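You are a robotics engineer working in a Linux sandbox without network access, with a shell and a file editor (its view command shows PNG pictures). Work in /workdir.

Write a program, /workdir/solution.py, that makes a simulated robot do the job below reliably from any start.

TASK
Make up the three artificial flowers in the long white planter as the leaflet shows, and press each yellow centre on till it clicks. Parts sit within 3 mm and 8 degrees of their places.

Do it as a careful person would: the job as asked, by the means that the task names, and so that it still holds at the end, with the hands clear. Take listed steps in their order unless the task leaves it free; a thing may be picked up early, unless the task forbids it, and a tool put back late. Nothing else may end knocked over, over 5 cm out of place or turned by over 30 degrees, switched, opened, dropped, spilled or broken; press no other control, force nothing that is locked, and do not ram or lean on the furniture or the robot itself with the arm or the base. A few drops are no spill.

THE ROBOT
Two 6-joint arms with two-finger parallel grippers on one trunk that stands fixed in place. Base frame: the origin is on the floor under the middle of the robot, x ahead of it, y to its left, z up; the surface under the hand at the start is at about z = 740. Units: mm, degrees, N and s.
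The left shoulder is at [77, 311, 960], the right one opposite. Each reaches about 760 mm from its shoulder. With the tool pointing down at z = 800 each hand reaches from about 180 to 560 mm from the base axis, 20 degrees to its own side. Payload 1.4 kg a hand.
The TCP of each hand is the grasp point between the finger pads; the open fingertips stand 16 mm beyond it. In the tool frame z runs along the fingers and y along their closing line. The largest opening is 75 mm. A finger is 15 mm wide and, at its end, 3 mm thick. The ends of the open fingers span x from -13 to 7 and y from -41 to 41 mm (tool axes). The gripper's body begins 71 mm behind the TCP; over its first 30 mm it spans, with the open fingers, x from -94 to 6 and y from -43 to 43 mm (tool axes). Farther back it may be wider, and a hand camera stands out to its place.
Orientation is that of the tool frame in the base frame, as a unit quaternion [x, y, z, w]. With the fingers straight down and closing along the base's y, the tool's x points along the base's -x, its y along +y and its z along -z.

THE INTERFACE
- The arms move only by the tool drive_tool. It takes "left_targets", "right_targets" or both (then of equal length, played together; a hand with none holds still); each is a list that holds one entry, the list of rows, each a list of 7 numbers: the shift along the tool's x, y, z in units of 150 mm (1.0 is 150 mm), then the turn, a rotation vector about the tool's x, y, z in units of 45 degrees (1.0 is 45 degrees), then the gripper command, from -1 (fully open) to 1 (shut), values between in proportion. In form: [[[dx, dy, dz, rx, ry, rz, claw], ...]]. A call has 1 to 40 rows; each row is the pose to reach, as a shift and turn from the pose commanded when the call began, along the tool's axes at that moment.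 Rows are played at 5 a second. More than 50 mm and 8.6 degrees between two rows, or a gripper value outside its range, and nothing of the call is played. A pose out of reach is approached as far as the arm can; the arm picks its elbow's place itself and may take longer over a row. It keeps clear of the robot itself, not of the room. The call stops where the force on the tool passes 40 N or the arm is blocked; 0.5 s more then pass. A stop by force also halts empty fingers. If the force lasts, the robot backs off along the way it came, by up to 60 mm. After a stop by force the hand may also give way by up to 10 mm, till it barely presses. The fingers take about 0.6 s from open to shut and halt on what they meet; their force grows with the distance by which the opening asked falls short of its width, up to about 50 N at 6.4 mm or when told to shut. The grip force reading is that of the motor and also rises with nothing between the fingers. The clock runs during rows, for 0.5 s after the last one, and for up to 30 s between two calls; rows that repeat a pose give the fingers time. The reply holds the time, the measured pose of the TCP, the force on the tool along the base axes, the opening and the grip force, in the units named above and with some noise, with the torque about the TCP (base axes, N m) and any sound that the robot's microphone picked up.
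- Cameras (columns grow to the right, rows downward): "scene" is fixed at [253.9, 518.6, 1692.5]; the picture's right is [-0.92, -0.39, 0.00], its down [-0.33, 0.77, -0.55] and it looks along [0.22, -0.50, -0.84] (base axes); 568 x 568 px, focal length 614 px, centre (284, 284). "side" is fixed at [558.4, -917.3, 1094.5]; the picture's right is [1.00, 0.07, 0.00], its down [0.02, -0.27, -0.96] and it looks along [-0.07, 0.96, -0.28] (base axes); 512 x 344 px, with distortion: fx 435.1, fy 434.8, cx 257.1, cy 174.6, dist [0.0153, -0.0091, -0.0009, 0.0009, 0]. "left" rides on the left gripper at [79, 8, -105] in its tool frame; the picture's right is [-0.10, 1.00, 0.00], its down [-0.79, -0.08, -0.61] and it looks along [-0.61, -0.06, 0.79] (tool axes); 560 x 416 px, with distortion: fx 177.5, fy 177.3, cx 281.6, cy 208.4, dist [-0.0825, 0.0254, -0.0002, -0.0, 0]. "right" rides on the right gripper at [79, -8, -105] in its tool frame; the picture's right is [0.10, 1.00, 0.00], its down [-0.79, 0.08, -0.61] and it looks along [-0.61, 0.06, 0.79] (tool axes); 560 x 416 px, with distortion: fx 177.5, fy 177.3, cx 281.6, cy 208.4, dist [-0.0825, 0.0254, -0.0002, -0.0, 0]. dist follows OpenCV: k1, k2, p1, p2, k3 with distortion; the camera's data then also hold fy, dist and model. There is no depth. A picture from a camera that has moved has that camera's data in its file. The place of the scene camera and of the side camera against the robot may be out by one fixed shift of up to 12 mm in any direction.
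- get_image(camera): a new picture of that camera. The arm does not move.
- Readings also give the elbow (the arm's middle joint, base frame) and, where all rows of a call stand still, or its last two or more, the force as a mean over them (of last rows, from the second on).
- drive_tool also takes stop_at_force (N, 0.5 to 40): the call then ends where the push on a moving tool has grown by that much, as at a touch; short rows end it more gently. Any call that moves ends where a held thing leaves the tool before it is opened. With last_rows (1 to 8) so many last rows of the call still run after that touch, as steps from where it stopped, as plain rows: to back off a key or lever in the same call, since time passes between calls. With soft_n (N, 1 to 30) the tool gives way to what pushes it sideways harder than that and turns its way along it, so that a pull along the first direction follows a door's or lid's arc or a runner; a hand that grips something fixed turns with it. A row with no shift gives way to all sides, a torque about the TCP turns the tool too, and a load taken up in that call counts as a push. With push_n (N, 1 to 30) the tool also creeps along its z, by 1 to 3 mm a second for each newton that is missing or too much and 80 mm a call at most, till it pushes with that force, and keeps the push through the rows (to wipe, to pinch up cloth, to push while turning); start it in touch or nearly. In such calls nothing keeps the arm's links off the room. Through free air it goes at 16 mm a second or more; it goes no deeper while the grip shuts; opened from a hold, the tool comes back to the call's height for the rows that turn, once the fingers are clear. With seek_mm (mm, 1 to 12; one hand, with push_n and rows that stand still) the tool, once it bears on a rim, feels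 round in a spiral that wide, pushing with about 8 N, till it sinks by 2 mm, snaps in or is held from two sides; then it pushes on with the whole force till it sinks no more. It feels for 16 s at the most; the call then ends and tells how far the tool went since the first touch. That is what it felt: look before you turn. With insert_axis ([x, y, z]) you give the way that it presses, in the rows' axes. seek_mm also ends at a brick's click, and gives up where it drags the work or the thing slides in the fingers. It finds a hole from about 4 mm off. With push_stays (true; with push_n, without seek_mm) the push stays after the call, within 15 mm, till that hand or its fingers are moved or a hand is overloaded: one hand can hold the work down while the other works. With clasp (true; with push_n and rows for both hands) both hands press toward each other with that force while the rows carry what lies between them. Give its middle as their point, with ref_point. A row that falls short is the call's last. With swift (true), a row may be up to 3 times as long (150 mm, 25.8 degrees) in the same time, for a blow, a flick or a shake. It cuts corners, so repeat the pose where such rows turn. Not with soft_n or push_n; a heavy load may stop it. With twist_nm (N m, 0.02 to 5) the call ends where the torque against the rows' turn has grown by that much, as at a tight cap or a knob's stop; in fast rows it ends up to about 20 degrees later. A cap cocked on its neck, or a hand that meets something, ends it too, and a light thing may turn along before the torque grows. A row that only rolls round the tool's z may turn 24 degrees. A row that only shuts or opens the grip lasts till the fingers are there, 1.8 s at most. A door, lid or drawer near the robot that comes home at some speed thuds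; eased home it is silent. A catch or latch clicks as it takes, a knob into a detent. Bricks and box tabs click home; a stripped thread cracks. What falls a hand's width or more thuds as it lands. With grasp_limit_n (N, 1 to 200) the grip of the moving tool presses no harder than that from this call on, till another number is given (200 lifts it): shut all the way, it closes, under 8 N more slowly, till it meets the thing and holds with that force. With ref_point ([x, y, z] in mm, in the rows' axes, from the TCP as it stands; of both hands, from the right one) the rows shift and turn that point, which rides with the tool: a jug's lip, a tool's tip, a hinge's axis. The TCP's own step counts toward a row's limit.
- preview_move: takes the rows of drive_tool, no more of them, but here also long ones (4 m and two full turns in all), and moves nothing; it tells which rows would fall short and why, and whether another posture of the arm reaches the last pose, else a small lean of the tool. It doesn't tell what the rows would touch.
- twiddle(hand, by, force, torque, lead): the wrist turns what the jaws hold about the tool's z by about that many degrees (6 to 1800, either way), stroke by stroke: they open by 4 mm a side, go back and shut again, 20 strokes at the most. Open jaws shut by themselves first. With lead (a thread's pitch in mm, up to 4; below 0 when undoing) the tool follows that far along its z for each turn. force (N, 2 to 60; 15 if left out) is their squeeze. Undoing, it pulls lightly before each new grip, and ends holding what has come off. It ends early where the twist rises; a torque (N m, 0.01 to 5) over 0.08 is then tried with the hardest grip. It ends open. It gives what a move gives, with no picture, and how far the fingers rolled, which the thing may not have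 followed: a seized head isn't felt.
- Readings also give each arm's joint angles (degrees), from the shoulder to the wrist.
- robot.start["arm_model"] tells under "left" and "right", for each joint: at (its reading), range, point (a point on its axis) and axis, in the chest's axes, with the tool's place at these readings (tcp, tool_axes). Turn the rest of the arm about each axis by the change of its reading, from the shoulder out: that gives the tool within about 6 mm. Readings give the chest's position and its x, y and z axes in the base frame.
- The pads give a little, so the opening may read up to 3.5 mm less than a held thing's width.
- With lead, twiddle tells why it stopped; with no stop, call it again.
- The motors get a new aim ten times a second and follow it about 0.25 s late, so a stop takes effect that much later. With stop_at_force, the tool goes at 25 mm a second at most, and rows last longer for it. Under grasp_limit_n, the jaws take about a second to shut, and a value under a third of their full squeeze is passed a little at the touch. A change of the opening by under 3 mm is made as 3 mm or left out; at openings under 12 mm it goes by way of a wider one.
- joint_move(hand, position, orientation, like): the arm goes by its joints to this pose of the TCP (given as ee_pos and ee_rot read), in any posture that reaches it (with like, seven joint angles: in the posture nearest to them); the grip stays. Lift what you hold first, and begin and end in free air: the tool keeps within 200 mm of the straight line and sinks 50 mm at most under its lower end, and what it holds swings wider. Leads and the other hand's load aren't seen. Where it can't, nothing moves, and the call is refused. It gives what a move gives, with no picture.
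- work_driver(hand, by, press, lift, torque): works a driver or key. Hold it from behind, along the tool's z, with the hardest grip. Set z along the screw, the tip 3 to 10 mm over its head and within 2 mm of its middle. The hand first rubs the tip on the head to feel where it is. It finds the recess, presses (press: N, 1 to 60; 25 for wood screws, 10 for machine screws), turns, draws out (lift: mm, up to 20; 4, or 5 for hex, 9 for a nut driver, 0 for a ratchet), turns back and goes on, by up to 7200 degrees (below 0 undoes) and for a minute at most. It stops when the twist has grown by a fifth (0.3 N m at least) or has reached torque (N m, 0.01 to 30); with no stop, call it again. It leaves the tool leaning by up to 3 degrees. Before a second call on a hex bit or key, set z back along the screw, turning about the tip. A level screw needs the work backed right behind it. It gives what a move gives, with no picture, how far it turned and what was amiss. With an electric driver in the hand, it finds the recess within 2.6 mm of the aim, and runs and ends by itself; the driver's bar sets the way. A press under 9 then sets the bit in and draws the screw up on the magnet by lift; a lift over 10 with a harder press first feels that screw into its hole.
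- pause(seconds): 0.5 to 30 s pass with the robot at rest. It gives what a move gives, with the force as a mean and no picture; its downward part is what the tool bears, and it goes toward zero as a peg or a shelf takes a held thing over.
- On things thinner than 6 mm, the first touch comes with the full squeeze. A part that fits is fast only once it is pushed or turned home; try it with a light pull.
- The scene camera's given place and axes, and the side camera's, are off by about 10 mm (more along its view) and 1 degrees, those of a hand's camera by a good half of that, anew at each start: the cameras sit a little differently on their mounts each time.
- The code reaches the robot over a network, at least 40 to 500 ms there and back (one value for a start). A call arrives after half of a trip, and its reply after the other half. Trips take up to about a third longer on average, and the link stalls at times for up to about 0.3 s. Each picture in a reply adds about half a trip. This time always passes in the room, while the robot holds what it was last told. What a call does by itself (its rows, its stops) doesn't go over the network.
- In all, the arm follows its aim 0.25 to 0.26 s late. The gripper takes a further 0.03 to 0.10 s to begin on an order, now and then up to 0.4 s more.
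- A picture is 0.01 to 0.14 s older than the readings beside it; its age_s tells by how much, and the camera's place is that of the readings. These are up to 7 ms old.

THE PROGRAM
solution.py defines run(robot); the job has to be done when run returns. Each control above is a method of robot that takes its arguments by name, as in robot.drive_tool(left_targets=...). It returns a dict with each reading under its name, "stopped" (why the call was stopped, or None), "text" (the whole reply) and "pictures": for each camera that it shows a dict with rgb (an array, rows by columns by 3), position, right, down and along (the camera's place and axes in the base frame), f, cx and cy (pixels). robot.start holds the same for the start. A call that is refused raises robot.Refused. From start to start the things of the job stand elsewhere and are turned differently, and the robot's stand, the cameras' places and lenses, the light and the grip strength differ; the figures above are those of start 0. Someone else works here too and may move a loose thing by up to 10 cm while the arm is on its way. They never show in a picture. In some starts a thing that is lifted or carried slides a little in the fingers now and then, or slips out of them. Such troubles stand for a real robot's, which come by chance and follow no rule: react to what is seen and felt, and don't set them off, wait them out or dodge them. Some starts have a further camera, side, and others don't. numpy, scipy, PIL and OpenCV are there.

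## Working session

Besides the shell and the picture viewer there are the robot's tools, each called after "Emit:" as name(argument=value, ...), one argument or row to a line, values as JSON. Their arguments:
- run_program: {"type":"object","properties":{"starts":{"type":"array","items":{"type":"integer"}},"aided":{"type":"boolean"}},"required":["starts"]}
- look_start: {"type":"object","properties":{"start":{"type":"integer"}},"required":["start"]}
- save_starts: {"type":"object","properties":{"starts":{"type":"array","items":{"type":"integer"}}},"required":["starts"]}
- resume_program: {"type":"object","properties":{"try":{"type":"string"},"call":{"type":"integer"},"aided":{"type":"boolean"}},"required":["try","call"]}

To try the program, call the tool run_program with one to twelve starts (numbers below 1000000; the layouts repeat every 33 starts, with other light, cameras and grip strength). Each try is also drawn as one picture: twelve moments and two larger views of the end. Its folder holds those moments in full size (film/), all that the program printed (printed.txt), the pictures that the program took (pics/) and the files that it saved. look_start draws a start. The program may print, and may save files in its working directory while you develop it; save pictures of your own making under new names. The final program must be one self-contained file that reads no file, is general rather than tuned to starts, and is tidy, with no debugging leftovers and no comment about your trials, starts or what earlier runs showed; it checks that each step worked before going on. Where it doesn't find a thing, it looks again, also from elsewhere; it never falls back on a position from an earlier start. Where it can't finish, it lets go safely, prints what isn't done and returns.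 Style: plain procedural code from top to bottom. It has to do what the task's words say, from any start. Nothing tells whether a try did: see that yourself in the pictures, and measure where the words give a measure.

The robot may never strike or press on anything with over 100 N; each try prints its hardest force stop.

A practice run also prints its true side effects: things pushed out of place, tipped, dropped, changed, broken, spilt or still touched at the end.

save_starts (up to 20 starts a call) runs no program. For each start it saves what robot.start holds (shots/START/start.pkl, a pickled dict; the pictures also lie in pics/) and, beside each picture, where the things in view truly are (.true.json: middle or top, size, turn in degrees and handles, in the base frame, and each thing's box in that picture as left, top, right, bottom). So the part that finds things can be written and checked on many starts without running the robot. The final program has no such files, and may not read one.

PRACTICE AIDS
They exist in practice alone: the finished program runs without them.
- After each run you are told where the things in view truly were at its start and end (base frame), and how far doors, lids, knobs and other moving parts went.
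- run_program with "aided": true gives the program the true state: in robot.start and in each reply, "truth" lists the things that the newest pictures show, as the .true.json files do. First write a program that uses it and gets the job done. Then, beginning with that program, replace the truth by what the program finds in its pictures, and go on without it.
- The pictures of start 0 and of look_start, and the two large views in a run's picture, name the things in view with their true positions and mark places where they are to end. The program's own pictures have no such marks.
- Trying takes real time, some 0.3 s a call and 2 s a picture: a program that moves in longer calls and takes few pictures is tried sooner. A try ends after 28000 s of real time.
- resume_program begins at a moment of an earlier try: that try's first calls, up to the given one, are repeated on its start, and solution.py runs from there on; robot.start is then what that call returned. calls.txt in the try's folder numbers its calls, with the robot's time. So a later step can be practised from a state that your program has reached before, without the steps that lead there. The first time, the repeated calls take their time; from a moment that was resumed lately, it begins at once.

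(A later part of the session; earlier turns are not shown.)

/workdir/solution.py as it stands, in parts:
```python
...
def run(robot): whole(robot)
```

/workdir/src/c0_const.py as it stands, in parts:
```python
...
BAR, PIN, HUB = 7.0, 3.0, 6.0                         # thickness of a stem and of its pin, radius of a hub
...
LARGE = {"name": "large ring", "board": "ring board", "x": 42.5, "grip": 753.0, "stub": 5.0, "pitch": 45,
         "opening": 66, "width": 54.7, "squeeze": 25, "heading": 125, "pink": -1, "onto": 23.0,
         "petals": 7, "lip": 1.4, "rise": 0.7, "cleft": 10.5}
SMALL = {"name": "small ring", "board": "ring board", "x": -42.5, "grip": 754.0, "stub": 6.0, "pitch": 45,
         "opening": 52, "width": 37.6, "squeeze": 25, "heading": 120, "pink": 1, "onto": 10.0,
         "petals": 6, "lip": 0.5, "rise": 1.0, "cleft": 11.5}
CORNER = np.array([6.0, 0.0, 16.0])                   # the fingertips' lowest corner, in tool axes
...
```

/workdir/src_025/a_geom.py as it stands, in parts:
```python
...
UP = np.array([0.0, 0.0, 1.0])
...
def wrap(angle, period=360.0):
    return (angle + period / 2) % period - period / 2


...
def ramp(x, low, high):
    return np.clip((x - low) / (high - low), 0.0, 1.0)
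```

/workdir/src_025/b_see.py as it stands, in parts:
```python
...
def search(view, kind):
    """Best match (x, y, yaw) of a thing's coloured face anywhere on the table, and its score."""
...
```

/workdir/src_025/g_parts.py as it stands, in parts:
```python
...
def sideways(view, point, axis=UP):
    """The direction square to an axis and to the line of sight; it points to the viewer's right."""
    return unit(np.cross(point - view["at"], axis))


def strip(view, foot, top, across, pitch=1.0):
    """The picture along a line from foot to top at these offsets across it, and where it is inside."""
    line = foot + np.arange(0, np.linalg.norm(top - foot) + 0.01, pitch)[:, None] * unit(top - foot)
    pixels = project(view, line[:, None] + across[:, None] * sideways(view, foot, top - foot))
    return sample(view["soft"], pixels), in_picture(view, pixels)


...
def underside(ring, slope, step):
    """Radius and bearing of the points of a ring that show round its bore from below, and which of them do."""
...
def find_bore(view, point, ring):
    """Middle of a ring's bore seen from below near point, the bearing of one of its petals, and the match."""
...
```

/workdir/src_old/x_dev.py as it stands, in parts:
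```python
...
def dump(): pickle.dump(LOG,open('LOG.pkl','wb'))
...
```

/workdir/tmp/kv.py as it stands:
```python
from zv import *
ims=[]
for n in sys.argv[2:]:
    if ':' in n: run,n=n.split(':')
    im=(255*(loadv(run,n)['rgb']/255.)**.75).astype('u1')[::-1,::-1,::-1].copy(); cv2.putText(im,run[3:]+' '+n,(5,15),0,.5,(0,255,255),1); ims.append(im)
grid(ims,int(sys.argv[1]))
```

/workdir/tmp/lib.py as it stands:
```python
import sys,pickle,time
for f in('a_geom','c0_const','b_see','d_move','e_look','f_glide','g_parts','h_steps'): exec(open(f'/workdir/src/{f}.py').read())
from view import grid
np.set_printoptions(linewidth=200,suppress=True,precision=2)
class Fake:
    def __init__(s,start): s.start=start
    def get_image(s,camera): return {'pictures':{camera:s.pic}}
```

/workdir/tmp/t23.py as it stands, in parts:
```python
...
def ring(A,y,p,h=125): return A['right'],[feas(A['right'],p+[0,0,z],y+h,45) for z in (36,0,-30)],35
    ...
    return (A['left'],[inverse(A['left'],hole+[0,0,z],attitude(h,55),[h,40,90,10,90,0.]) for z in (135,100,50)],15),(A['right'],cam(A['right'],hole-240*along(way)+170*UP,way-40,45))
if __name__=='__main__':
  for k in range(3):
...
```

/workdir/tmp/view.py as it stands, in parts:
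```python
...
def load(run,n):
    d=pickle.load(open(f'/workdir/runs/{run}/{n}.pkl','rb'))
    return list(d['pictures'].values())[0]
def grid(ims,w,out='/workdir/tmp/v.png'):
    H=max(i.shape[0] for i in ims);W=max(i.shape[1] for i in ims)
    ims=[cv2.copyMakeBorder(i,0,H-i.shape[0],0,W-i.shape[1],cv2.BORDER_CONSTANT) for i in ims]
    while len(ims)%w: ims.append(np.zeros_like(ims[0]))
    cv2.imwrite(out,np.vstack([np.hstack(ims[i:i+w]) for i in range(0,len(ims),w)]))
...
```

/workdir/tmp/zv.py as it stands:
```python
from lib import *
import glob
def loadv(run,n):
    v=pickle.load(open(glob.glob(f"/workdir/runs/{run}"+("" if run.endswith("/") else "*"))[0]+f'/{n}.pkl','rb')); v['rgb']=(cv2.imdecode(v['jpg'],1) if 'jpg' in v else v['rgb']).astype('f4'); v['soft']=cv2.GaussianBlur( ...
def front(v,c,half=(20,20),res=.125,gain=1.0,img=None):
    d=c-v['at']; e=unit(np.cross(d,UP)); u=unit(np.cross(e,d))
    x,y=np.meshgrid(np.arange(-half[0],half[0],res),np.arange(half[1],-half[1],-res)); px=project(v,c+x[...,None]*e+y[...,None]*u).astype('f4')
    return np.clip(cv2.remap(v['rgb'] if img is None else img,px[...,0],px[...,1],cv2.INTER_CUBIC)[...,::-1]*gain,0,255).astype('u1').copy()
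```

```bash
cd /workdir; blk(){ awk "/^===== $2/,/^END $2|UNFINISHED/" runs/029_start$1/out.txt | cut -c1-150 | grep -v CHECK | sed 's/ stem(.*//'; }; blk 1 S0; blk 14 S0 | grep SEEN; blk 5 S0 | grep SEEN; blk 2 L0; blk 31 L0; blk 9 C1; blk 1 L1
```

```text
===== S0 call 417 t 558.0
  locate left planter True 0.93 [561.2 -62.5 -91. ] [-0.1 -0.1 -0.1  0.   0.1 -0.1]
  locate right ring board True 0.91 [ 529.3 -323.4   -4.5] [ 0.1  0.2  0.2  0.  -0.6  0.4]
  locate right ring board True 0.91 [ 527.6 -323.6   -4.3] [ 0.   0.2  0.1  0.2 -0.5  0.3]
  claw 0 37.2 (492 -391 757 y86 t0)
  lift 25.0 [ 2.4 -0.3 25.9] w 37.2 (496 -389 783 y84 t0)
  locate right planter True 0.87 [543.5 -58.8 -91.2] [ 0.  -0.  -0.1 -0.2  0.3 -0.3]
    1 NOT SEEN stems 0.47 0.58 match 0.59 neck 10.3 0.80 (551 -135 928 y147 t2)
  dip -6.0 [0.5 0.1 7.9] (551 -135 936 y147 t3)
    2 NOT SEEN stems 0.44 0.58 match 0.46 neck 10.3 0.68 (551 -135 936 y147 t3)
  dip -6.0 [ 0.6 -0.2  9.3] (552 -134 945 y147 t4)
    3 NOT SEEN stems 0.41 0.58 match 0.54 neck 10.3 0.76 (552 -134 945 y147 t4)
  aligned None
  THREAD S0 None sights 3
UNFINISHED S0 a small ring doesn't go on its pin
    1 NOT SEEN stems 0.70 0.59 match 0.49 neck 10.0 0.97 (548 -126 927 y147 t2)
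    2 NOT SEEN stems 0.71 0.59 match 0.53 neck 10.0 1.08 (549 -126 933 y147 t3)
    3 NOT SEEN stems 0.69 0.57 match 0.58 neck 10.1 1.04 (549 -125 936 y147 t3)
    1 NOT SEEN stems 0.65 0.54 match 0.59 neck 8.9 0.91 (553 -127 931 y156 t2)
    2 NOT SEEN stems 0.64 0.54 match 0.46 neck 9.0 0.91 (554 -127 938 y156 t3)
    3 NOT SEEN stems 0.62 0.55 match 0.5 neck 8.9 1.05 (554 -127 945 y156 t4)
===== L0 call 225 t 336.8
  locate left planter True 0.93 [ 529.8  -60.  -100.2] [-0.2 -0.1 -0.   0.1  0.2 -0.2]
  locate right ring board True 0.45 [ 527.6 -330.     6.7] [ 0.   0.2  0.3  0.2 -0.4  0.4]
  locate right ring board True 0.40 [ 529.6 -330.4    6.7] [-0.   0.2  0.1  0.  -0.3  0.4]
  claw 0 56.1 (542 -251 756 y96 t0)
  lift 25.0 [ 3.  -1.1 28.2] w 56.1 (546 -254 784 y96 t1)
  locate right planter True 0.89 [558.8 -48.4 -98.8] [-0.  -0.   0.   0.   0.2 -0.2]
    1 NOT SEEN stems 0.85 0.34 match 0.86 neck -5.6 0.09 (528 -117 927 y106 t2)
  dip -6.0 [ 0.4 -0.1  5.7] (529 -117 933 y106 t3)
    2 NOT SEEN stems 0.81 0.35 match 0.86 neck -4.0 0.13 (529 -117 933 y106 t3)
  dip -6.0 [0.3 0.4 8.7] (529 -117 941 y106 t4)
    3 NOT SEEN stems 0.81 0.34 match 0.85 neck -5.0 0.11 (529 -117 941 y106 t4)
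  aligned None
  THREAD L0 None sights 3
UNFINISHED L0 a large ring doesn't go on its pin
===== L0 call 250 t 321.4
  locate left planter True 0.92 [ 576.3  -49.5 -110.6] [-0.1 -0.1 -0.   0.   0.1 -0.1]
  locate right ring board True 0.59 [ 525.1 -331.4    7.4] [ 0.   0.2  0.3  0.3 -0.5  0.4]
  locate right ring board True 0.32 [ 530.7 -330.     7.3] [-0.1  0.   0.2  0.1 -0.2  0.3]
  claw 0 56.2 (554 -255 756 y96 t0)
  claw 66 65.9 (555 -257 757 y96 t1)
  lift 30.0 [ 2.9 -0.1 32.8] w 65.9 (555 -258 756 y96 t0)
  locate right ring board True 0.54 [ 524.  -332.9    6.7] [ 0.1  0.3  0.1  0.1 -0.4  0.3]
  locate right ring board True 0.34 [ 529.6 -331.6    6.6] [-0.1 -0.   0.2  0.1 -0.2  0.2]
  claw 0 56.2 (555 -258 756 y96 t0)
  claw 66 65.9 (555 -259 756 y96 t0)
  lift 30.0 [ 4.5  0.2 33.7] w 65.9 (555 -259 756 y96 t0)
  locate right ring board True 0.53 [ 522.4 -334.1    6.2] [ 0.1  0.3  0.1  0.  -0.3  0.2]
  locate right ring board True 0.32 [ 523.8 -333.2    6.2] [-0.   0.2  0.1  0.  -0.2  0.2]
  claw 0 56.2 (555 -259 756 y96 t0)
  claw 66 65.9 (556 -260 756 y96 t0)
  lift 30.0 [ 3.   0.1 33. ] w 65.9 (556 -260 756 y96 t0)
UNFINISHED L0 a large ring can't be taken from its peg
===== C1 call 151 t 220.7
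  locate right planter True 0.88 [532.9 -65.6 -91.6] [ 0.1  0.  -0.  -0.1  0.2 -0.2]
  locate left stem board True 0.70 [573.9 285.3 -12.2] [ 0.  -0.1 -0.   0.2 -0.3  0.3]
  locate left stem board True 0.71 [571.6 284.9 -12.3] [-0.  -0.1  0.   0.2 -0.2  0.3]
  claw 0 12.4 (541 292 772 y-11 t0)
  lift 25.0 [ 3.4  0.8 29.9] w 12.4 (545 293 802 y-11 t1)
  locate left planter True 0.87 [541.5 -70.5 -92.3] [-0.2 -0.1  0.   0.   0.1 -0.1]
    1 NOT SEEN stems 0.80 0.92 match [0.91 2.76] neck 4.8 1.03 (526 -66 947 y-56 t2)
  dip -6.0 [-0.3 -0.3  4.7] (526 -66 951 y-56 t3)
    2 NOT SEEN stems 0.74 0.92 match [0.92 2.65] neck 5.0 1.03 (526 -66 951 y-56 t3)
  dip -6.0 [ 0.4 -0.1  9.1] (526 -66 960 y-56 t3)
    3 NOT SEEN stems 0.63 0.91 match [0.89 2.44] neck 5.0 0.95 (526 -66 960 y-56 t3)
  aligned None
  THREAD C1 None sights 3
UNFINISHED C1 a leaf collar doesn't go on its pin
===== L1 call 298 t 407.1
  locate left planter True 0.90 [560.6 -65.6 -91.2] [-0.  -0.2 -0.1 -0.1  0.  -0. ]
  locate right ring board True 0.76 [ 533.8 -322.4   -3.1] [ 0.1  0.1  0.2  0.6 -0.6  0.7]
  locate right ring board True 0.64 [ 532.8 -321.4   -3.4] [-0.   0.   0.2  0.4 -0.5  0.6]
  claw 0 56.0 (580 -393 756 y87 t0)
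  lift 25.0 [-1.5  0.7 21.3] w 56.0 (578 -394 777 y87 t1)
  locate right planter True 0.92 [546.7 -62.2 -91.3] [ 0.   0.1  0.1 -0.2  0.4 -0.4]
    1 miss [-6.   4.9] h 13.4 twist [-1.4  2.2  9.6] stems 0.84 0.47 match 0.79 neck 9.8 0.90 (552 -68 946 y114 t2)
    2 miss [ 0.4 -0.6] h 13.2 twist [-0.6  1.2 -2.5] stems 0.83 0.46 match 0.72 neck 9.8 0.90 (547 -63 946 y123 t1)
    3 miss [ 0.3 -0.6] h 13.3 twist [-0.6  1.2 -2.8] stems 0.81 0.46 match 0.71 neck 9.8 0.90 (547 -63 946 y123 t1)
    4 miss [ 0.2 -0.6] h 13.1 twist [-0.6  1.2 -3.2] stems 0.82 0.46 match 0.71 neck 9.8 0.90 (547 -63 946 y123 t1)
    5 miss [ 0.1 -0.6] h 13.3 twist [-0.6  1.2 -3.4] stems 0.81 0.45 match 0.71 neck 9.8 0.90 (547 -63 946 y123 t1)
    6 miss [0.8 0.3] h 12.7 twist [-0.4  1.  -2.8] stems 0.79 0.47 match 0.77 neck 9.8 0.90 (546 -64 945 y123 t1)
    7 miss [-0.7 -0.2] h 13.5 twist [-0.5  1.4 -3.2] stems 0.79 0.46 match 0.8 neck 9.8 0.90 (547 -63 946 y123 t1)
    8 miss [0.1 0.2] h 12.8 twist [-0.4  1.1 -1.8] stems 0.78 0.47 match 0.74 neck 9.8 0.90 (547 -63 946 y123 t1)
  aligned 12.845190288423964
  dip 25.8 [ -1.2  -0.4 -24.7] (546 -64 922 y123 t2)
  THREAD L1 11.872128949801208 sights 8
  dip 11.1 [-0.5 -0.4 -9. ] (545 -64 913 y123 t3)
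  claw 63.7 64.0 (545 -64 913 y123 t3)
  lift 25.0 [-1.2 -0.5 20.1] w 64.0 (545 -64 907 y123 t0)
END L1 t 469.4 st(0 0 0 t0) co(0 0 0 y1 t0) la(-1 0 0 y9 t0) P(546 -64 y-92)
```

```bash
cd /workdir; python tmp/kv.py 3 029_start1/:S0_a1 S0_w1 029_start5/:S0_w1 029_start2/:L0_a1 L0_w1 029_start9/:C1_w1
```

```text
(no output)
```

View /workdir/tmp/v.png

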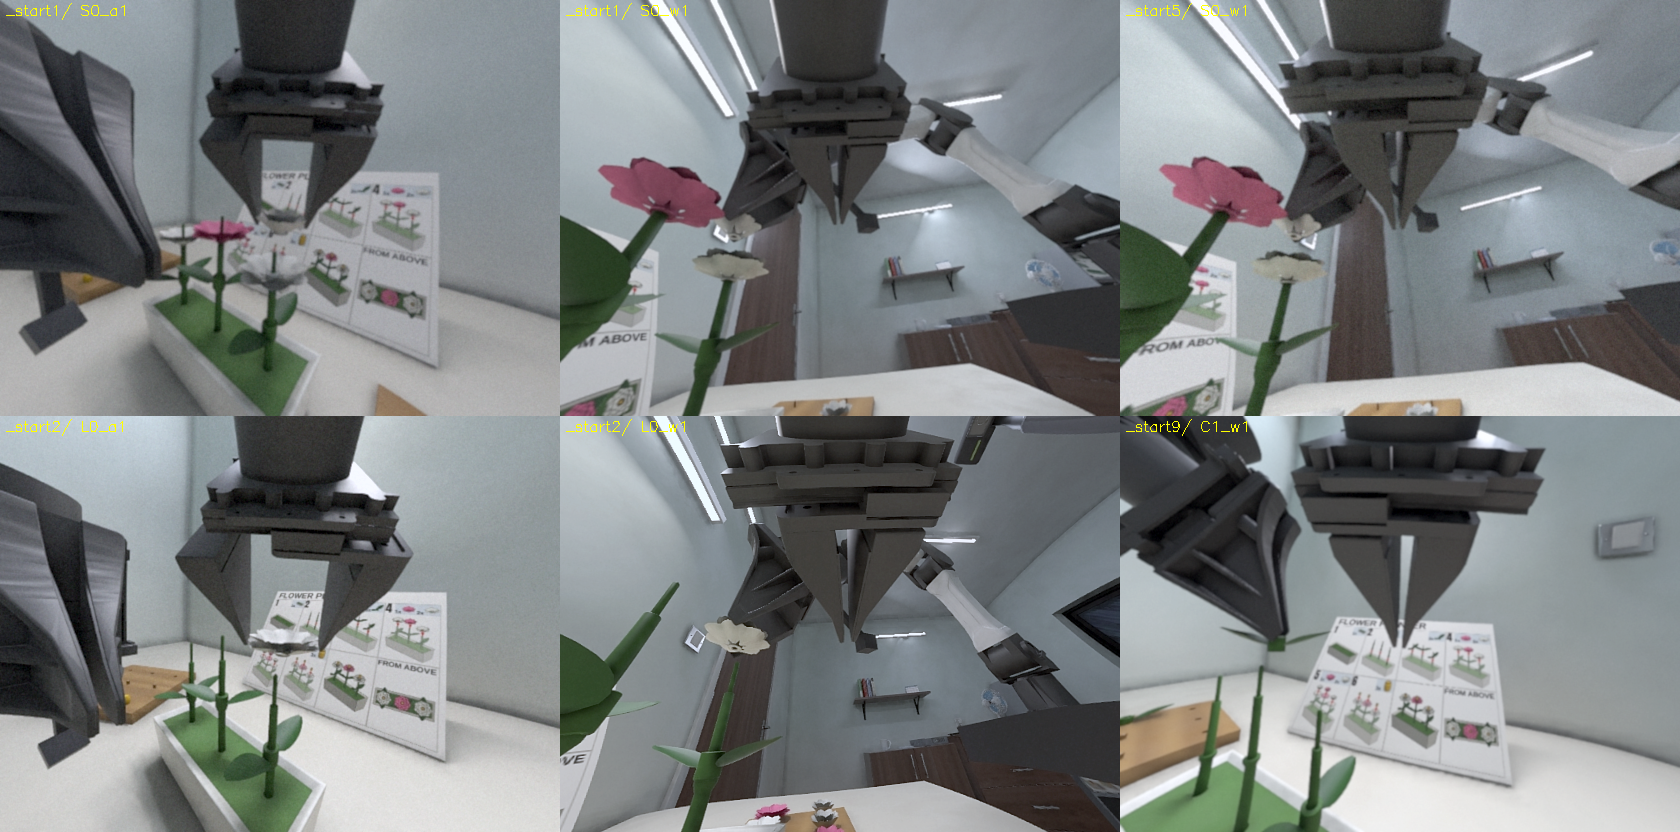

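```bash
cd /workdir; cat > tmp/fz3.py <<'E'
from zv import *
ims=[]; hx,hy,dz,res=map(float,sys.argv[2].split(','))
for a in sys.argv[3:]:
    if ':' in a: run,a=a.split(':'); run+='/'
    v=loadv(run,a); w=loadv(run,a.replace('_w','_a'))
    im=front(v,w['tcp']+w['tool']@CORNER-[0,0,dz],(hx,hy),res); im=(255*(im/255.)**.6).astype('u1'); cv2.putText(im,run[4:]+a,(5,15),0,.5,(0,255,255),1); ims.append(im)
grid(ims,int(sys.argv[1]))
E
python tmp/fz3.py 4 32,45,18,.18 029_start1:L1_w1 L0_w1 S0_w1 029_start5:L1_w1 029_start2:L0_w1 L0_a1 029_start9:C1_a1 C1_w1
```

```text
(no output)
```

View /workdir/tmp/v.png

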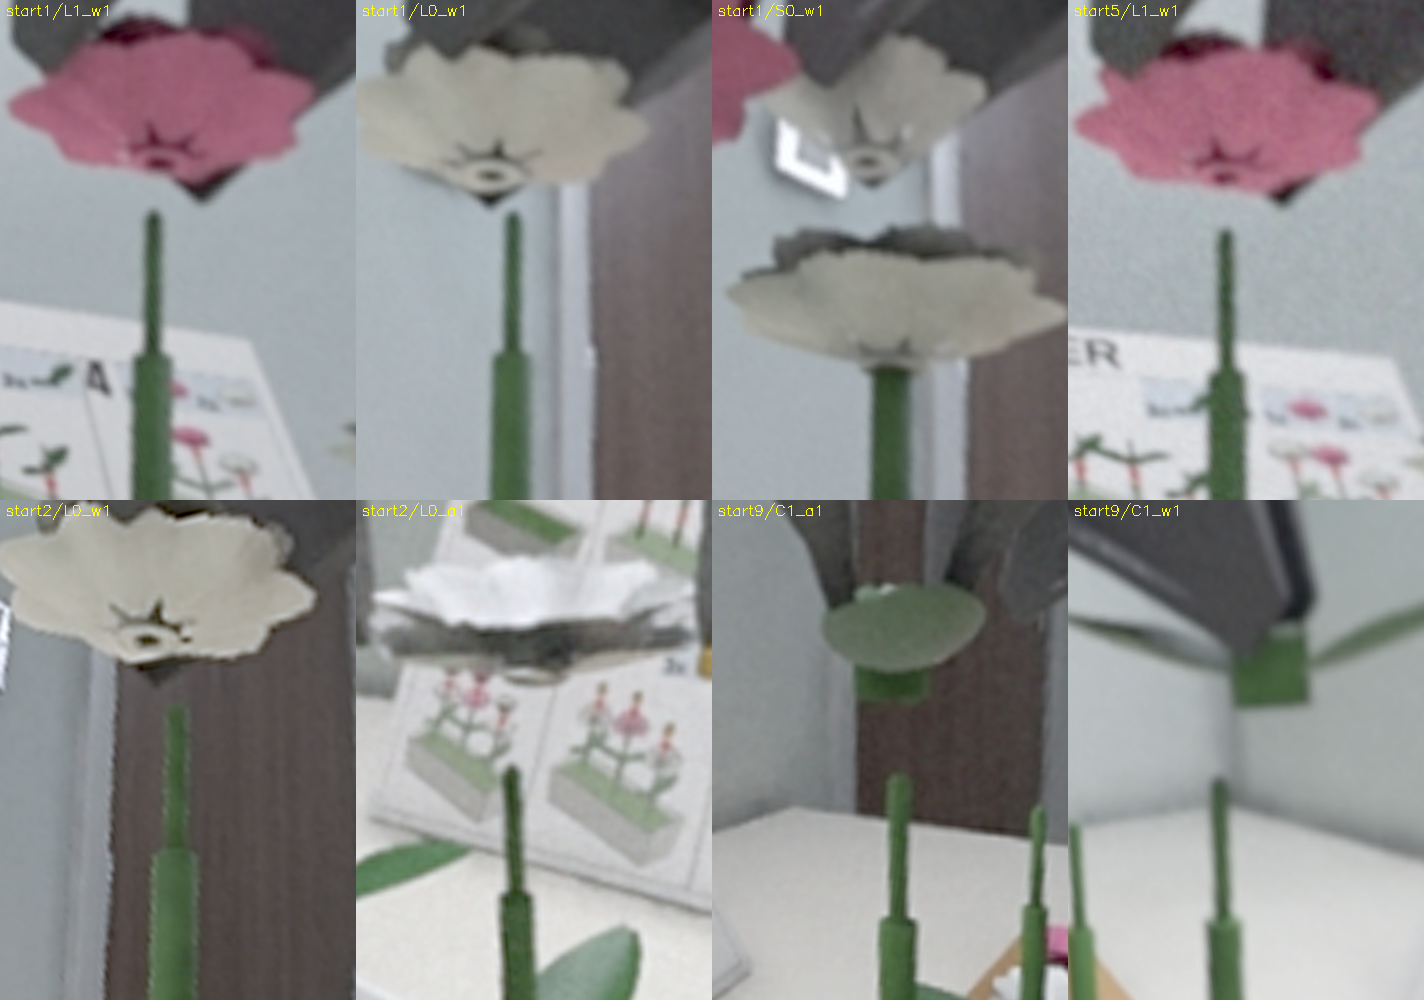

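```bash
cd /workdir; for d in runs/025_start* runs/029_start*; do echo -n "${d:5} "; awk '/^=====/{t=$2} /^ +1 .*neck/{for(i=1;i<NF;i++) if($i=="neck") printf "%s %s(%s) ",t,$(i+1),$(i+2)}' $d/out.txt; echo; done; ls runs/029_start2/*loc* runs/029_start31/*loc*
```

```text
025_start0 C0 3.2(1.23) C1 2.8(0.97) C2 3.8(0.99) L0 7.3(0.55) L1 6.3(0.79) L2 4.1(0.81) 
025_start1 C0 5.1(0.62) 
025_start14 C0 4.9(1.19) C1 4.0(0.98) C2 3.1(0.89) 
025_start31 C0 3.9(0.56) 
029_start1 C0 4.9(0.80) C1 4.4(0.72) C2 3.7(0.87) L0 9.3(0.83) L1 9.8(0.90) L2 6.8(0.85) S0 10.3(0.80) 
029_start14 C0 4.3(1.38) C1 4.4(0.95) C2 4.1(1.18) L0 9.3(0.78) L1 10.7(1.17) L2 8.6(0.81) S0 10.0(0.97) 
029_start2 C0 4.2(1.15) C1 3.0(1.01) C2 2.7(1.26) L0 -5.6(0.09) 
029_start31 C0 4.4(0.79) C1 3.5(0.78) C2 2.4(1.02) 
029_start5 C0 4.6(0.82) C1 4.1(0.73) C2 3.8(0.52) L0 8.5(0.91) L1 7.5(1.51) L2 5.0(0.82) S0 8.9(0.91) 
029_start9 C0 5.8(1.37) C1 4.8(1.03) 
runs/029_start31/L0_loc28.pkl
runs/029_start31/L0_loc30.pkl
runs/029_start31/L0_loc32.pklls: cannot access 'runs/029_start2/*loc*': No such file or directory
```

```bash
cd /workdir; ls runs/0*/S?_w*.pkl runs/0*/*small* 2>/dev/null | head -30; python tmp/fz3.py 5 24,18,2,.15 029_start1:S0_w1 S0_w2 S0_w3 029_start14:S0_w1 S0_w3 029_start5:S0_w1 S0_w3 029_start14:L0_w1 L1_w1 L2_w1 029_start1:S0_a1 029_start14:S0_a1 029_start5:S0_a1 029_start14:L0_a1 L1_a1
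```

```text
runs/019_start31/S0_w.pkl
runs/019_start31/S1_w.pkl
runs/019_start31/S2_w.pkl
runs/029_start1/S0_w1.pkl
runs/029_start1/S0_w2.pkl
runs/029_start1/S0_w3.pkl
runs/029_start14/S0_w1.pkl
runs/029_start14/S0_w2.pkl
runs/029_start14/S0_w3.pkl
runs/029_start5/S0_w1.pkl
runs/029_start5/S0_w2.pkl
runs/029_start5/S0_w3.pkl
```

View /workdir/tmp/v.png

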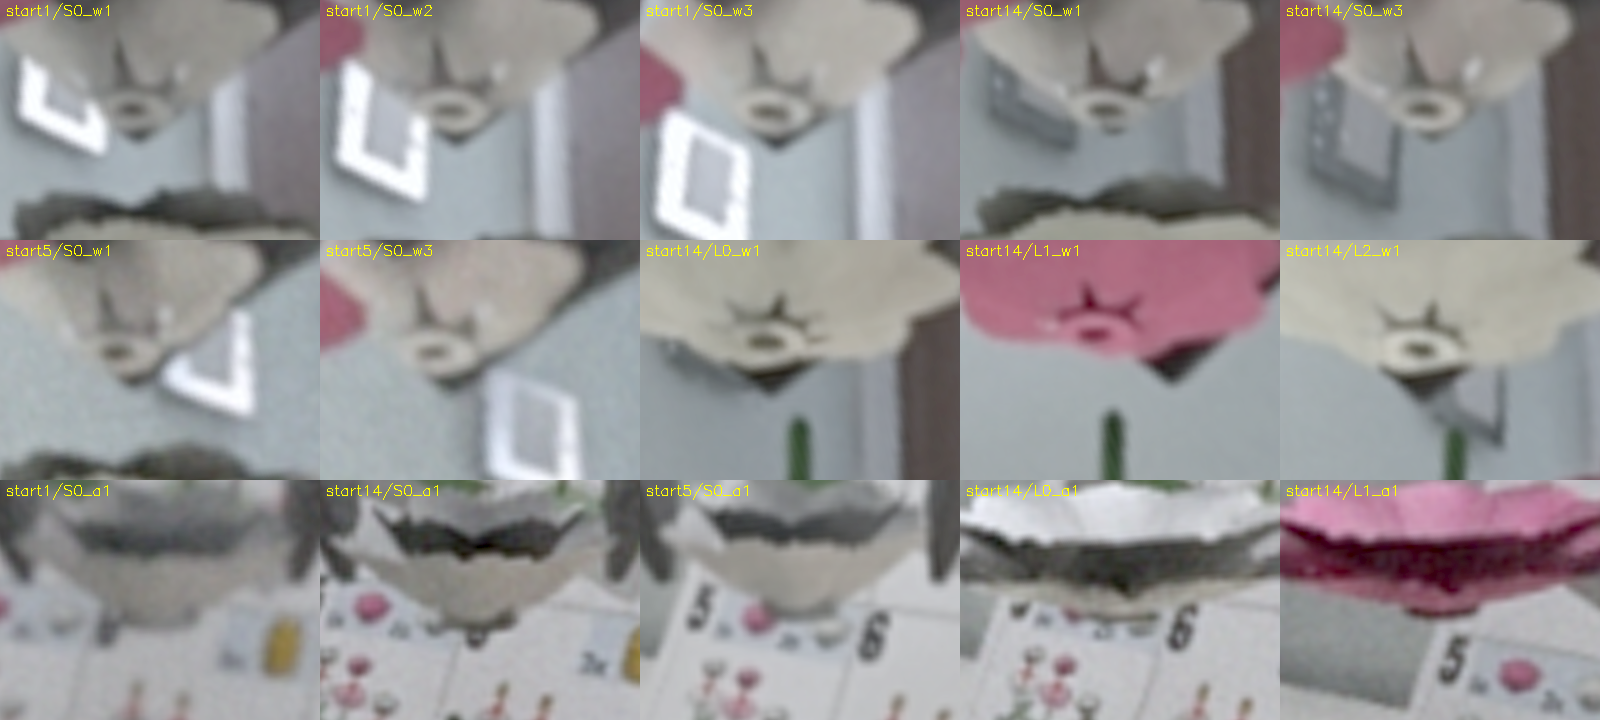

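```bash
cd /workdir; cat > tmp/t24.py <<'E'
from zv import *
import re,os
def hub_score(view,point,reach=(14,12)):
    step=0.4; R=22.
    span,side=np.arange(-R,R+.01,step),sideways(view,point)
    level=np.sqrt(strip(view,point-R*UP,point+R*UP,span,step)[0].mean(2)).astype(np.float32)
    slope=(point[2]-view['at'][2])/np.linalg.norm((point-view['at'])[:2])
    x,z=np.meshgrid(*[np.arange(-16,17)*step]*2)
    r,a=np.hypot(x,z/slope),np.degrees(np.arctan2(z/slope,x))
    def mean(mask): return cv2.filter2D(level,-1,(mask/mask.sum()).astype('f4'))
    rim=np.array([mean((r>3.4)&(r<5.2)&(np.abs(wrap(a-b))<25)) for b in range(0,360,45)])
    s=rim.min(0)-mean(r<1.5)
    return s,level,span,rim
if __name__=='__main__':
  ims=[]
  for f in sorted(glob.glob('/workdir/runs/0[23]*/[LS]?_w*.pkl')):
    run,n=f.split('/')[-2:]; n=n[:-4]
    if not re.search(r'_w\d',n) or run<sys.argv[1]: continue
    w,a=loadv(run+'/',n),loadv(run+'/',n.replace('_w','_a')); ring=LARGE if n[0]=='L' else SMALL
    p=a['tcp']+a['tool']@CORNER-ring['stub']*UP+9*UP
    s,level,span,rim=hub_score(w,p); s[:12]=s[-12:]=-9; s[:,:12]=s[:,-12:]=-9
    i,j=np.unravel_index(s.argmax(),s.shape); s2=s.copy(); s2[max(i-6,0):i+7,max(j-8,0):j+9]=-9
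    b,pet,m=find_bore(w,p,ring); d=b-p
    print(run,n,'hub %.2f next %.2f at %.1f %.1f | old %.2f at %.1f %.1f'%(s[i,j],s2.max(),span[j],span[i],m,d@sideways(w,p),d[2]))
E
cd tmp; python t24.py 025
```

```text
025_start0 L0_w1 hub 1.59 next 0.83 at -2.8 -13.6 | old 0.85 at -2.9 -9.0
025_start0 L0_w8 hub 1.86 next 1.57 at -4.0 -14.0 | old 0.85 at -3.2 -8.9
025_start0 L1_w1 hub 1.69 next 0.80 at 6.8 -10.4 | old 0.85 at -3.0 -5.4
025_start0 L1_w3 hub 1.71 next 1.22 at 4.0 -10.8 | old 0.77 at -3.1 -5.6
025_start0 L2_w1 hub 2.77 next 1.25 at -5.6 -14.8 | old 0.82 at -5.9 -10.3
025_start0 L2_w9 hub 3.23 next 1.06 at -6.8 -14.4 | old 0.78 at -6.0 -10.0
029_start1 L0_w1 hub 2.73 next 1.71 at -7.6 -11.6 | old 0.85 at -7.8 -7.2
029_start1 L0_w8 hub 2.53 next 1.41 at -7.6 -10.8 | old 0.75 at -7.8 -6.3
029_start1 L1_w1 hub 1.63 next 0.97 at 5.6 -9.2 | old 0.76 at -3.4 -4.5
029_start1 L1_w8 hub 2.12 next 1.49 at 1.2 -10.0 | old 0.72 at -3.2 -4.1
029_start1 L2_w1 hub 2.06 next 1.04 at -4.0 -12.0 | old 0.84 at -4.5 -6.5
029_start1 L2_w11 hub 2.60 next 0.89 at -5.6 -12.0 | old 0.84 at -3.9 -6.0
029_start1 S0_w1 hub 0.82 next 0.72 at -4.4 -3.2 | old 0.41 at -4.2 -3.2
029_start1 S0_w2 hub 1.41 next 0.82 at -3.2 -7.6 | old 0.47 at -4.6 -3.3
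029_start1 S0_w3 hub 1.45 next 0.73 at -3.2 -8.4 | old 0.54 at -3.3 -8.3
029_start14 L0_w1 hub 2.01 next 1.40 at -4.0 -8.8 | old 0.86 at -5.4 -2.9
029_start14 L0_w12 hub 1.87 next 1.52 at -2.8 -8.4 | old 0.89 at -5.1 -2.3
029_start14 L1_w1 hub 1.94 next 1.38 at 8.8 -6.0 | old 0.76 at -3.9 -1.8
029_start14 L1_w4 hub 1.80 next 1.76 at 6.0 -5.6 | old 0.79 at -3.9 -0.7
029_start14 L2_w1 hub 2.05 next 1.43 at -1.2 -10.0 | old 0.77 at -2.8 -4.4
029_start14 L2_w3 hub 2.54 next 1.07 at -3.2 -10.0 | old 0.87 at -3.1 -4.3
029_start14 S0_w1 hub 1.03 next 0.70 at -2.4 -3.6 | old 0.47 at -2.0 -3.6
029_start14 S0_w2 hub 1.27 next 0.73 at -2.8 -3.2 | old 0.54 at -2.1 -3.3
029_start14 S0_w3 hub 0.98 next 0.77 at -3.2 2.8 | old 0.51 at -2.5 -2.9
029_start2 L0_w1 hub 2.58 next 1.79 at -6.0 0.4 | old 0.86 at -5.7 0.2
029_start2 L0_w2 hub 2.87 next 2.06 at -6.0 0.8 | old 0.86 at -5.9 0.8
029_start2 L0_w3 hub 2.71 next 2.14 at -6.0 0.8 | old 0.86 at -6.0 0.8
029_start5 L0_w1 hub 2.15 next 0.99 at -3.2 -10.8 | old 0.84 at -3.9 -5.2
029_start5 L0_w5 hub 2.29 next 1.33 at -4.4 -10.0 | old 0.81 at -4.8 -4.4
029_start5 L1_w1 hub 2.23 next 1.22 at 7.6 -10.4 | old 0.75 at -4.0 -7.1
029_start5 L1_w4 hub 2.35 next 1.21 at 4.8 -10.8 | old 0.76 at -3.7 -7.5
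029_start5 L2_w1 hub 2.46 next 1.30 at -3.2 -14.4 | old 0.72 at -4.9 -9.6
029_start5 L2_w13 hub 2.61 next 1.23 at -3.2 -14.4 | old 0.73 at -4.1 -10.1
029_start5 S0_w1 hub 1.97 next 0.96 at -2.8 -8.0 | old 0.39 at -6.6 -3.6
029_start5 S0_w2 hub 1.72 next 0.86 at -2.8 -9.2 | old 0.44 at -6.9 -3.9
029_start5 S0_w3 hub 1.87 next 1.14 at -2.4 -8.8 | old 0.49 at -7.0 -3.7
```

```bash
cd /workdir; cat > tmp/t25.py <<'E'
from zv import *
import re,os
D=[]
for f in sorted(glob.glob('/workdir/runs/0[23]*/[LS]?_w*.pkl')):
    run,n=f.split('/')[-2:]; n=n[:-4]
    if not re.search(r'_w\d',n) or run<'025': continue
    w,a=loadv(run+'/',n),loadv(run+'/',n.replace('_w','_a')); ring=LARGE if n[0]=='L' else SMALL
    p=a['tcp']+a['tool']@CORNER-ring['stub']*UP+4*UP
    step,R=.4,30.; span=np.arange(-R,R+.01,step)
    col=strip(w,p-R*UP,p+R*UP,span,step)[0].astype('f4'); slope=(p[2]-w['at'][2])/np.linalg.norm((p-w['at'])[:2])
    d=find_bore(w,p,ring)[0]-p; t=np.array([d@sideways(w,p),d[2]])
    if run=='029_start1' and n=='S0_w3': t=np.array([-5,1.5])
    D.append((run[4:]+n,ring,col,slope,t,underside(ring,slope,step)))
pickle.dump(D,open('bores.pkl','wb'))
E
cat > tmp/t26.py <<'E'
from lib import *
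D=pickle.load(open('bores.pkl','rb')); step=.4; span=np.arange(-30,30.01,step)
def G(a,s,sy=None): return cv2.GaussianBlur(a.astype('f4'),(0,0),sigmaX=s/step,sigmaY=(sy or s)/step)
def run(rad=15,band=None,clip=None,clefts=1.,hub=0.,lip=1.,show=False,blur=1.0):
    res={'l':[],'s':[]}
    for name,ring,col,slope,t,(radius,angle,height,mask) in D:
        level=np.sqrt(col.mean(2)); period=360/ring['petals']; mask=mask&(radius<rad); S=[]
        if band:
            level=level-G(level,band)
            if clip is not None: level=np.minimum(level,clip)
        for petal in np.arange(6 if clefts else 1)*period/6:
            cleft=period/2-np.abs(wrap(angle-petal,period))<0.24*period*ramp(radius,ring['cleft'],HUB)
            dark=np.where(height<.15,radius<2.3,np.maximum(np.maximum(clefts*cleft,lip*(height<ring['lip'])),hub))*(radius<16)*(height<20)
            dark=np.where(mask|(radius>=rad)&(radius<16),dark,0)
            model=G(1-dark,blur)
            if band: model=model-G(model,band)
            S.append(cv2.matchTemplate(level.astype('f4'),model,cv2.TM_CCOEFF_NORMED,mask=mask.astype('f4')))
        S=np.nan_to_num(S,posinf=0).max(0); h=len(mask)//2; x,z=np.meshgrid(span[h:-h],span[h:-h])
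        near=np.hypot(x-t[0],z-t[1])<1.5; far=np.hypot(x-t[0],z-t[1])>2.5
        res[ring['name'][0]].append((S[near].max(),S[far].max()))
        if show: print(name,'%.2f %.2f'%res[ring['name'][0]][-1])
    return ' | '.join('%s true min %.2f mean %.2f false max %.2f margin min %.2f mean %.2f'%(k,r[:,0].min(),r[:,0].mean(),r[:,1].max(),(r[:,0]-r[:,1]).min(),(r[:,0]-r[:,1]).mean()) for k,r in((k,np.array(v)) for k,v in res.items()))
if __name__=='__main__':
  for kw in [{},dict(rad=10),dict(rad=8),dict(rad=10,hub=.3),dict(band=2),dict(band=2,rad=11),dict(band=2,rad=11,hub=.3),dict(band=1.5,rad=11,hub=.3),dict(band=2,rad=11,hub=.3,clip=.3),dict(band=2,rad=11,hub=.3,clip=.15),dict(band=3,rad=11,hub=.3,clip=.3),dict(band=2,rad=9,hub=.3,clefts=0),dict(band=2,rad=11,hub=.3,clefts=.6)]:
    print(str(kw)[:58].ljust(58),run(**kw))
E
cd tmp; python t25.py; python t26.py
```

```text
{}                                                         l true min 0.72 mean 0.81 false max 0.73 margin min 0.05 mean 0.14 | s true min 0.37 mean 0.48 false max 0.56 margin min -0.03 mean 0.05
{'rad': 10}                                                l true min 0.60 mean 0.77 false max 0.63 margin min 0.04 mean 0.20 | s true min 0.42 mean 0.52 false max 0.54 margin min -0.11 mean 0.08
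{'rad': 8}                                                 l true min 0.50 mean 0.76 false max 0.66 margin min -0.05 mean 0.19 | s true min 0.41 mean 0.57 false max 0.65 margin min -0.24 mean 0.02
{'rad': 10, 'hub': 0.3}                                    l true min 0.29 mean 0.62 false max 0.68 margin min -0.19 mean 0.08 | s true min 0.24 mean 0.45 false max 0.60 margin min -0.28 mean -0.07
{'band': 2}                                                l true min 0.66 mean 0.76 false max 0.51 margin min 0.23 mean 0.32 | s true min 0.46 mean 0.56 false max 0.50 margin min -0.03 mean 0.08
{'band': 2, 'rad': 11}                                     l true min 0.66 mean 0.77 false max 0.54 margin min 0.25 mean 0.32 | s true min 0.51 mean 0.60 false max 0.55 margin min -0.01 mean 0.09
{'band': 2, 'rad': 11, 'hub': 0.3}                         l true min 0.68 mean 0.78 false max 0.52 margin min 0.28 mean 0.35 | s true min 0.47 mean 0.61 false max 0.56 margin min -0.06 mean 0.09
{'band': 1.5, 'rad': 11, 'hub': 0.3}                       l true min 0.70 mean 0.79 false max 0.50 margin min 0.31 mean 0.38 | s true min 0.48 mean 0.63 false max 0.57 margin min -0.08 mean 0.10
{'band': 2, 'rad': 11, 'hub': 0.3, 'clip': 0.3}            l true min 0.68 mean 0.77 false max 0.53 margin min 0.27 mean 0.33 | s true min 0.46 mean 0.63 false max 0.60 margin min -0.14 mean 0.10
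{'band': 2, 'rad': 11, 'hub': 0.3, 'clip': 0.15}           l true min 0.68 mean 0.75 false max 0.52 margin min 0.24 mean 0.30 | s true min 0.43 mean 0.63 false max 0.64 margin min -0.20 mean 0.11
{'band': 3, 'rad': 11, 'hub': 0.3, 'clip': 0.3}            l true min 0.62 mean 0.74 false max 0.59 margin min 0.15 mean 0.24 | s true min 0.40 mean 0.59 false max 0.57 margin min -0.17 mean 0.09
{'band': 2, 'rad': 9, 'hub': 0.3, 'clefts': 0}             l true min 0.57 mean 0.68 false max 0.51 margin min 0.09 mean 0.24 | s true min 0.36 mean 0.50 false max 0.59 margin min -0.17 mean -0.05
{'band': 2, 'rad': 11, 'hub': 0.3, 'clefts': 0.6}          l true min 0.68 mean 0.77 false max 0.52 margin min 0.24 mean 0.36 | s true min 0.45 mean 0.59 false max 0.58 margin min -0.10 mean 0.05
```

```bash
cd /workdir/tmp; cat > t27.py <<'E'
from t26 import *
ims=[];ims2=[]
for name,ring,col,slope,t,(radius,angle,height,mask) in [d for d in D if 'S0' in d[0]][::1][:8]:
    level=np.sqrt(col.mean(2)); b=level-G(level,1.5); i,j=int(round((t[1]+30)/.4)),int(round((t[0]+30)/.4))
    crop=lambda a:cv2.resize(np.clip(a,0,255).astype('u1')[::-1],None,fx=3,fy=3,interpolation=cv2.INTER_CUBIC)
    ims.append(crop(level[i-35:i+36,j-35:j+36]*30-180)); ims2.append(crop(128+150*b[i-35:i+36,j-35:j+36]))
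period=60;M=[]
for petal in np.arange(8)*period/8:
    cleft=period/2-np.abs(wrap(angle-petal,period))<0.24*period*ramp(radius,ring['cleft'],HUB)
    dark=np.where(height<.15,radius<2.3,np.maximum(cleft|(height<ring['lip']),.3))*mask
    M.append(crop(255*G(1-dark,1)*(.5+.5*(mask&(radius<11)))))
cv2.imwrite('v.png',np.vstack([np.hstack(x) for x in(ims,ims2,M)]))
E
python t27.py
```

```text
(no output)
```

View /workdir/tmp/v.png

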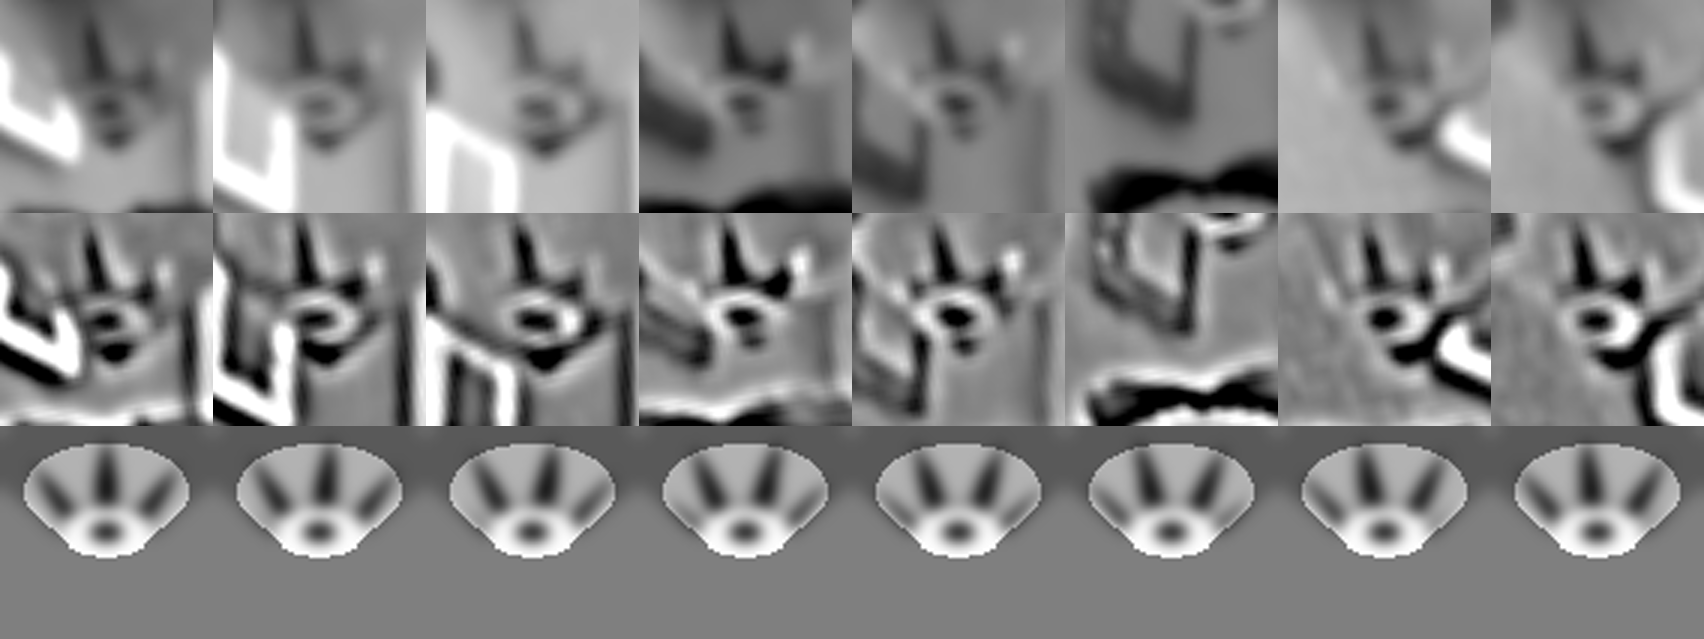

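```bash
cd /workdir/tmp; cat > t28.py <<'E'
from lib import *
D=pickle.load(open('bores.pkl','rb')); step=.4; span=np.arange(-30,30.01,step)
D=[(n,r,c,s,np.array([-2.6,1.9]) if n=='start14S0_w3' and t[1]<-5 else t) for n,r,c,s,t,_ in D]
def G(a,s): return cv2.GaussianBlur(a.astype('f4'),(0,0),s/step)
def under(p,slope):
    x, z, y = np.meshgrid(*[np.arange(-14, 14.01, step)] * 2, np.arange(-20, 20, 0.2))
    radius = np.hypot(x, y)
    solid = z + slope * y > (radius > p['hub']) * (p["lip"] + p["rise"] * (radius - p['hub']))
    first = solid.argmax(2)[..., None]
    radius, y, z = (np.take_along_axis(values, first, 2)[..., 0] for values in (radius, y, z))
    return radius, np.degrees(np.arctan2(y, x[..., 0])), z + slope * y, solid.any(2) & (radius < 16)
def run(kind,p,show=False,every=1):
    r=[]
    for name,ring,col,slope,t in [d for d in D if d[1]['name'][0]==kind][::every]:
        level=np.sqrt(col.mean(2)); level=level-G(level,p['band']); period=360/ring['petals']; S=[]
        radius,angle,height,solid=under(p,slope); mask=solid&(radius<p['rad'])
        for petal in np.arange(6)*period/6:
            cleft=period/2-np.abs(wrap(angle-petal,period))<p['wide']*period*ramp(radius,p['cleft'],p['hub'])
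            dark=np.where(height<.15,radius<p['bore'],np.maximum(np.maximum(p['cl']*cleft,p['li']*(height<p['lip'])),p['pet']))
            model=G(np.where(solid,1-dark,1-p['out']),p['blur']); model=model-G(model,p['band'])
            S.append(cv2.matchTemplate(level,model,cv2.TM_CCOEFF_NORMED,mask=mask.astype('f4')))
        S=np.nan_to_num(S,posinf=0).max(0); h=len(mask)//2; x,z=np.meshgrid(span[h:-h],span[h:-h])
        d=np.hypot(x-t[0],z-t[1]); r.append((S[d<1.5].max(),S[d>2.5].max()))
        if show: k=S.argmax(); print(name,'%.2f %.2f'%r[-1],t,x.flat[k],z.flat[k])
    r=np.array(r); return (r[:,0]-r[:,1]).mean()+(r[:,0]-r[:,1]).min(),r
if __name__=='__main__':
  p=dict(hub=5.2,lip=1.,rise=1.,cleft=11.5,wide=.18,bore=2.2,cl=.8,li=1.,pet=.3,out=.4,blur=.9,band=1.5,rad=11)
  run('s',p,True)
  best=run('s',p)[0]
  for it in range(2):
    for k,d in dict(hub=.4,lip=.4,rise=.25,cleft=1.5,wide=.05,bore=.3,cl=.2,li=.2,pet=.15,out=.2,blur=.15,band=.3,rad=1.5).items():
        for s in(1,-1):
            q=dict(p); q[k]+=s*d; v=run('s',q)[0]
            if v>best+.004: best,p=v,q; break
    print(best,{k:round(v,2) for k,v in p.items()})
  run('s',p,True)
E
time python t28.py
```

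```text
start1S0_w1 0.60 0.42 [-4.23  1.82] -4.400000000000091 1.9999999999998863
start1S0_w2 0.65 0.46 [-4.58  1.64] -4.8000000000000895 1.9999999999998863
start1S0_w3 0.67 0.47 [-5.   1.5] -4.8000000000000895 1.5999999999998877
start14S0_w1 0.65 0.42 [-1.95  1.35] -2.400000000000098 1.9999999999998863
start14S0_w2 0.62 0.42 [-2.05  1.72] -2.400000000000098 2.399999999999885
start14S0_w3 0.67 0.44 [-2.6  1.9] -2.0000000000000995 1.9999999999998863
start5S0_w1 0.67 0.44 [-6.61  1.35] -6.800000000000082 1.5999999999998877
start5S0_w2 0.68 0.42 [-6.94  1.13] -7.200000000000081 1.1999999999998892
start5S0_w3 0.65 0.42 [-7.05  1.3 ] -7.200000000000081 1.5999999999998877
0.5897541 {'hub': 5.6, 'lip': 1.4, 'rise': 1.25, 'cleft': 10.0, 'wide': 0.18, 'bore': 2.5, 'cl': 1.0, 'li': 1.0, 'pet': 0.3, 'out': 0.4, 'blur': 0.9, 'band': 1.2, 'rad': 11}
0.6271018 {'hub': 5.6, 'lip': 1.8, 'rise': 1.25, 'cleft': 10.0, 'wide': 0.18, 'bore': 2.5, 'cl': 1.2, 'li': 0.8, 'pet': 0.3, 'out': 0.4, 'blur': 0.9, 'band': 0.9, 'rad': 12.5}
start1S0_w1 0.67 0.37 [-4.23  1.82] -4.400000000000091 1.9999999999998863
start1S0_w2 0.73 0.40 [-4.58  1.64] -4.8000000000000895 1.9999999999998863
start1S0_w3 0.75 0.43 [-5.   1.5] -4.8000000000000895 1.5999999999998877
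start14S0_w1 0.73 0.41 [-1.95  1.35] -2.400000000000098 1.9999999999998863
start14S0_w2 0.73 0.35 [-2.05  1.72] -2.400000000000098 2.399999999999885
start14S0_w3 0.75 0.42 [-2.6  1.9] -2.0000000000000995 1.9999999999998863
start5S0_w1 0.73 0.38 [-6.61  1.35] -6.800000000000082 1.5999999999998877
start5S0_w2 0.74 0.42 [-6.94  1.13] -7.200000000000081 1.1999999999998892
start5S0_w3 0.70 0.39 [-7.05  1.3 ] -6.400000000000084 1.5999999999998877
real	0m35.603s
user	0m30.247s
sys	0m4.278s
```

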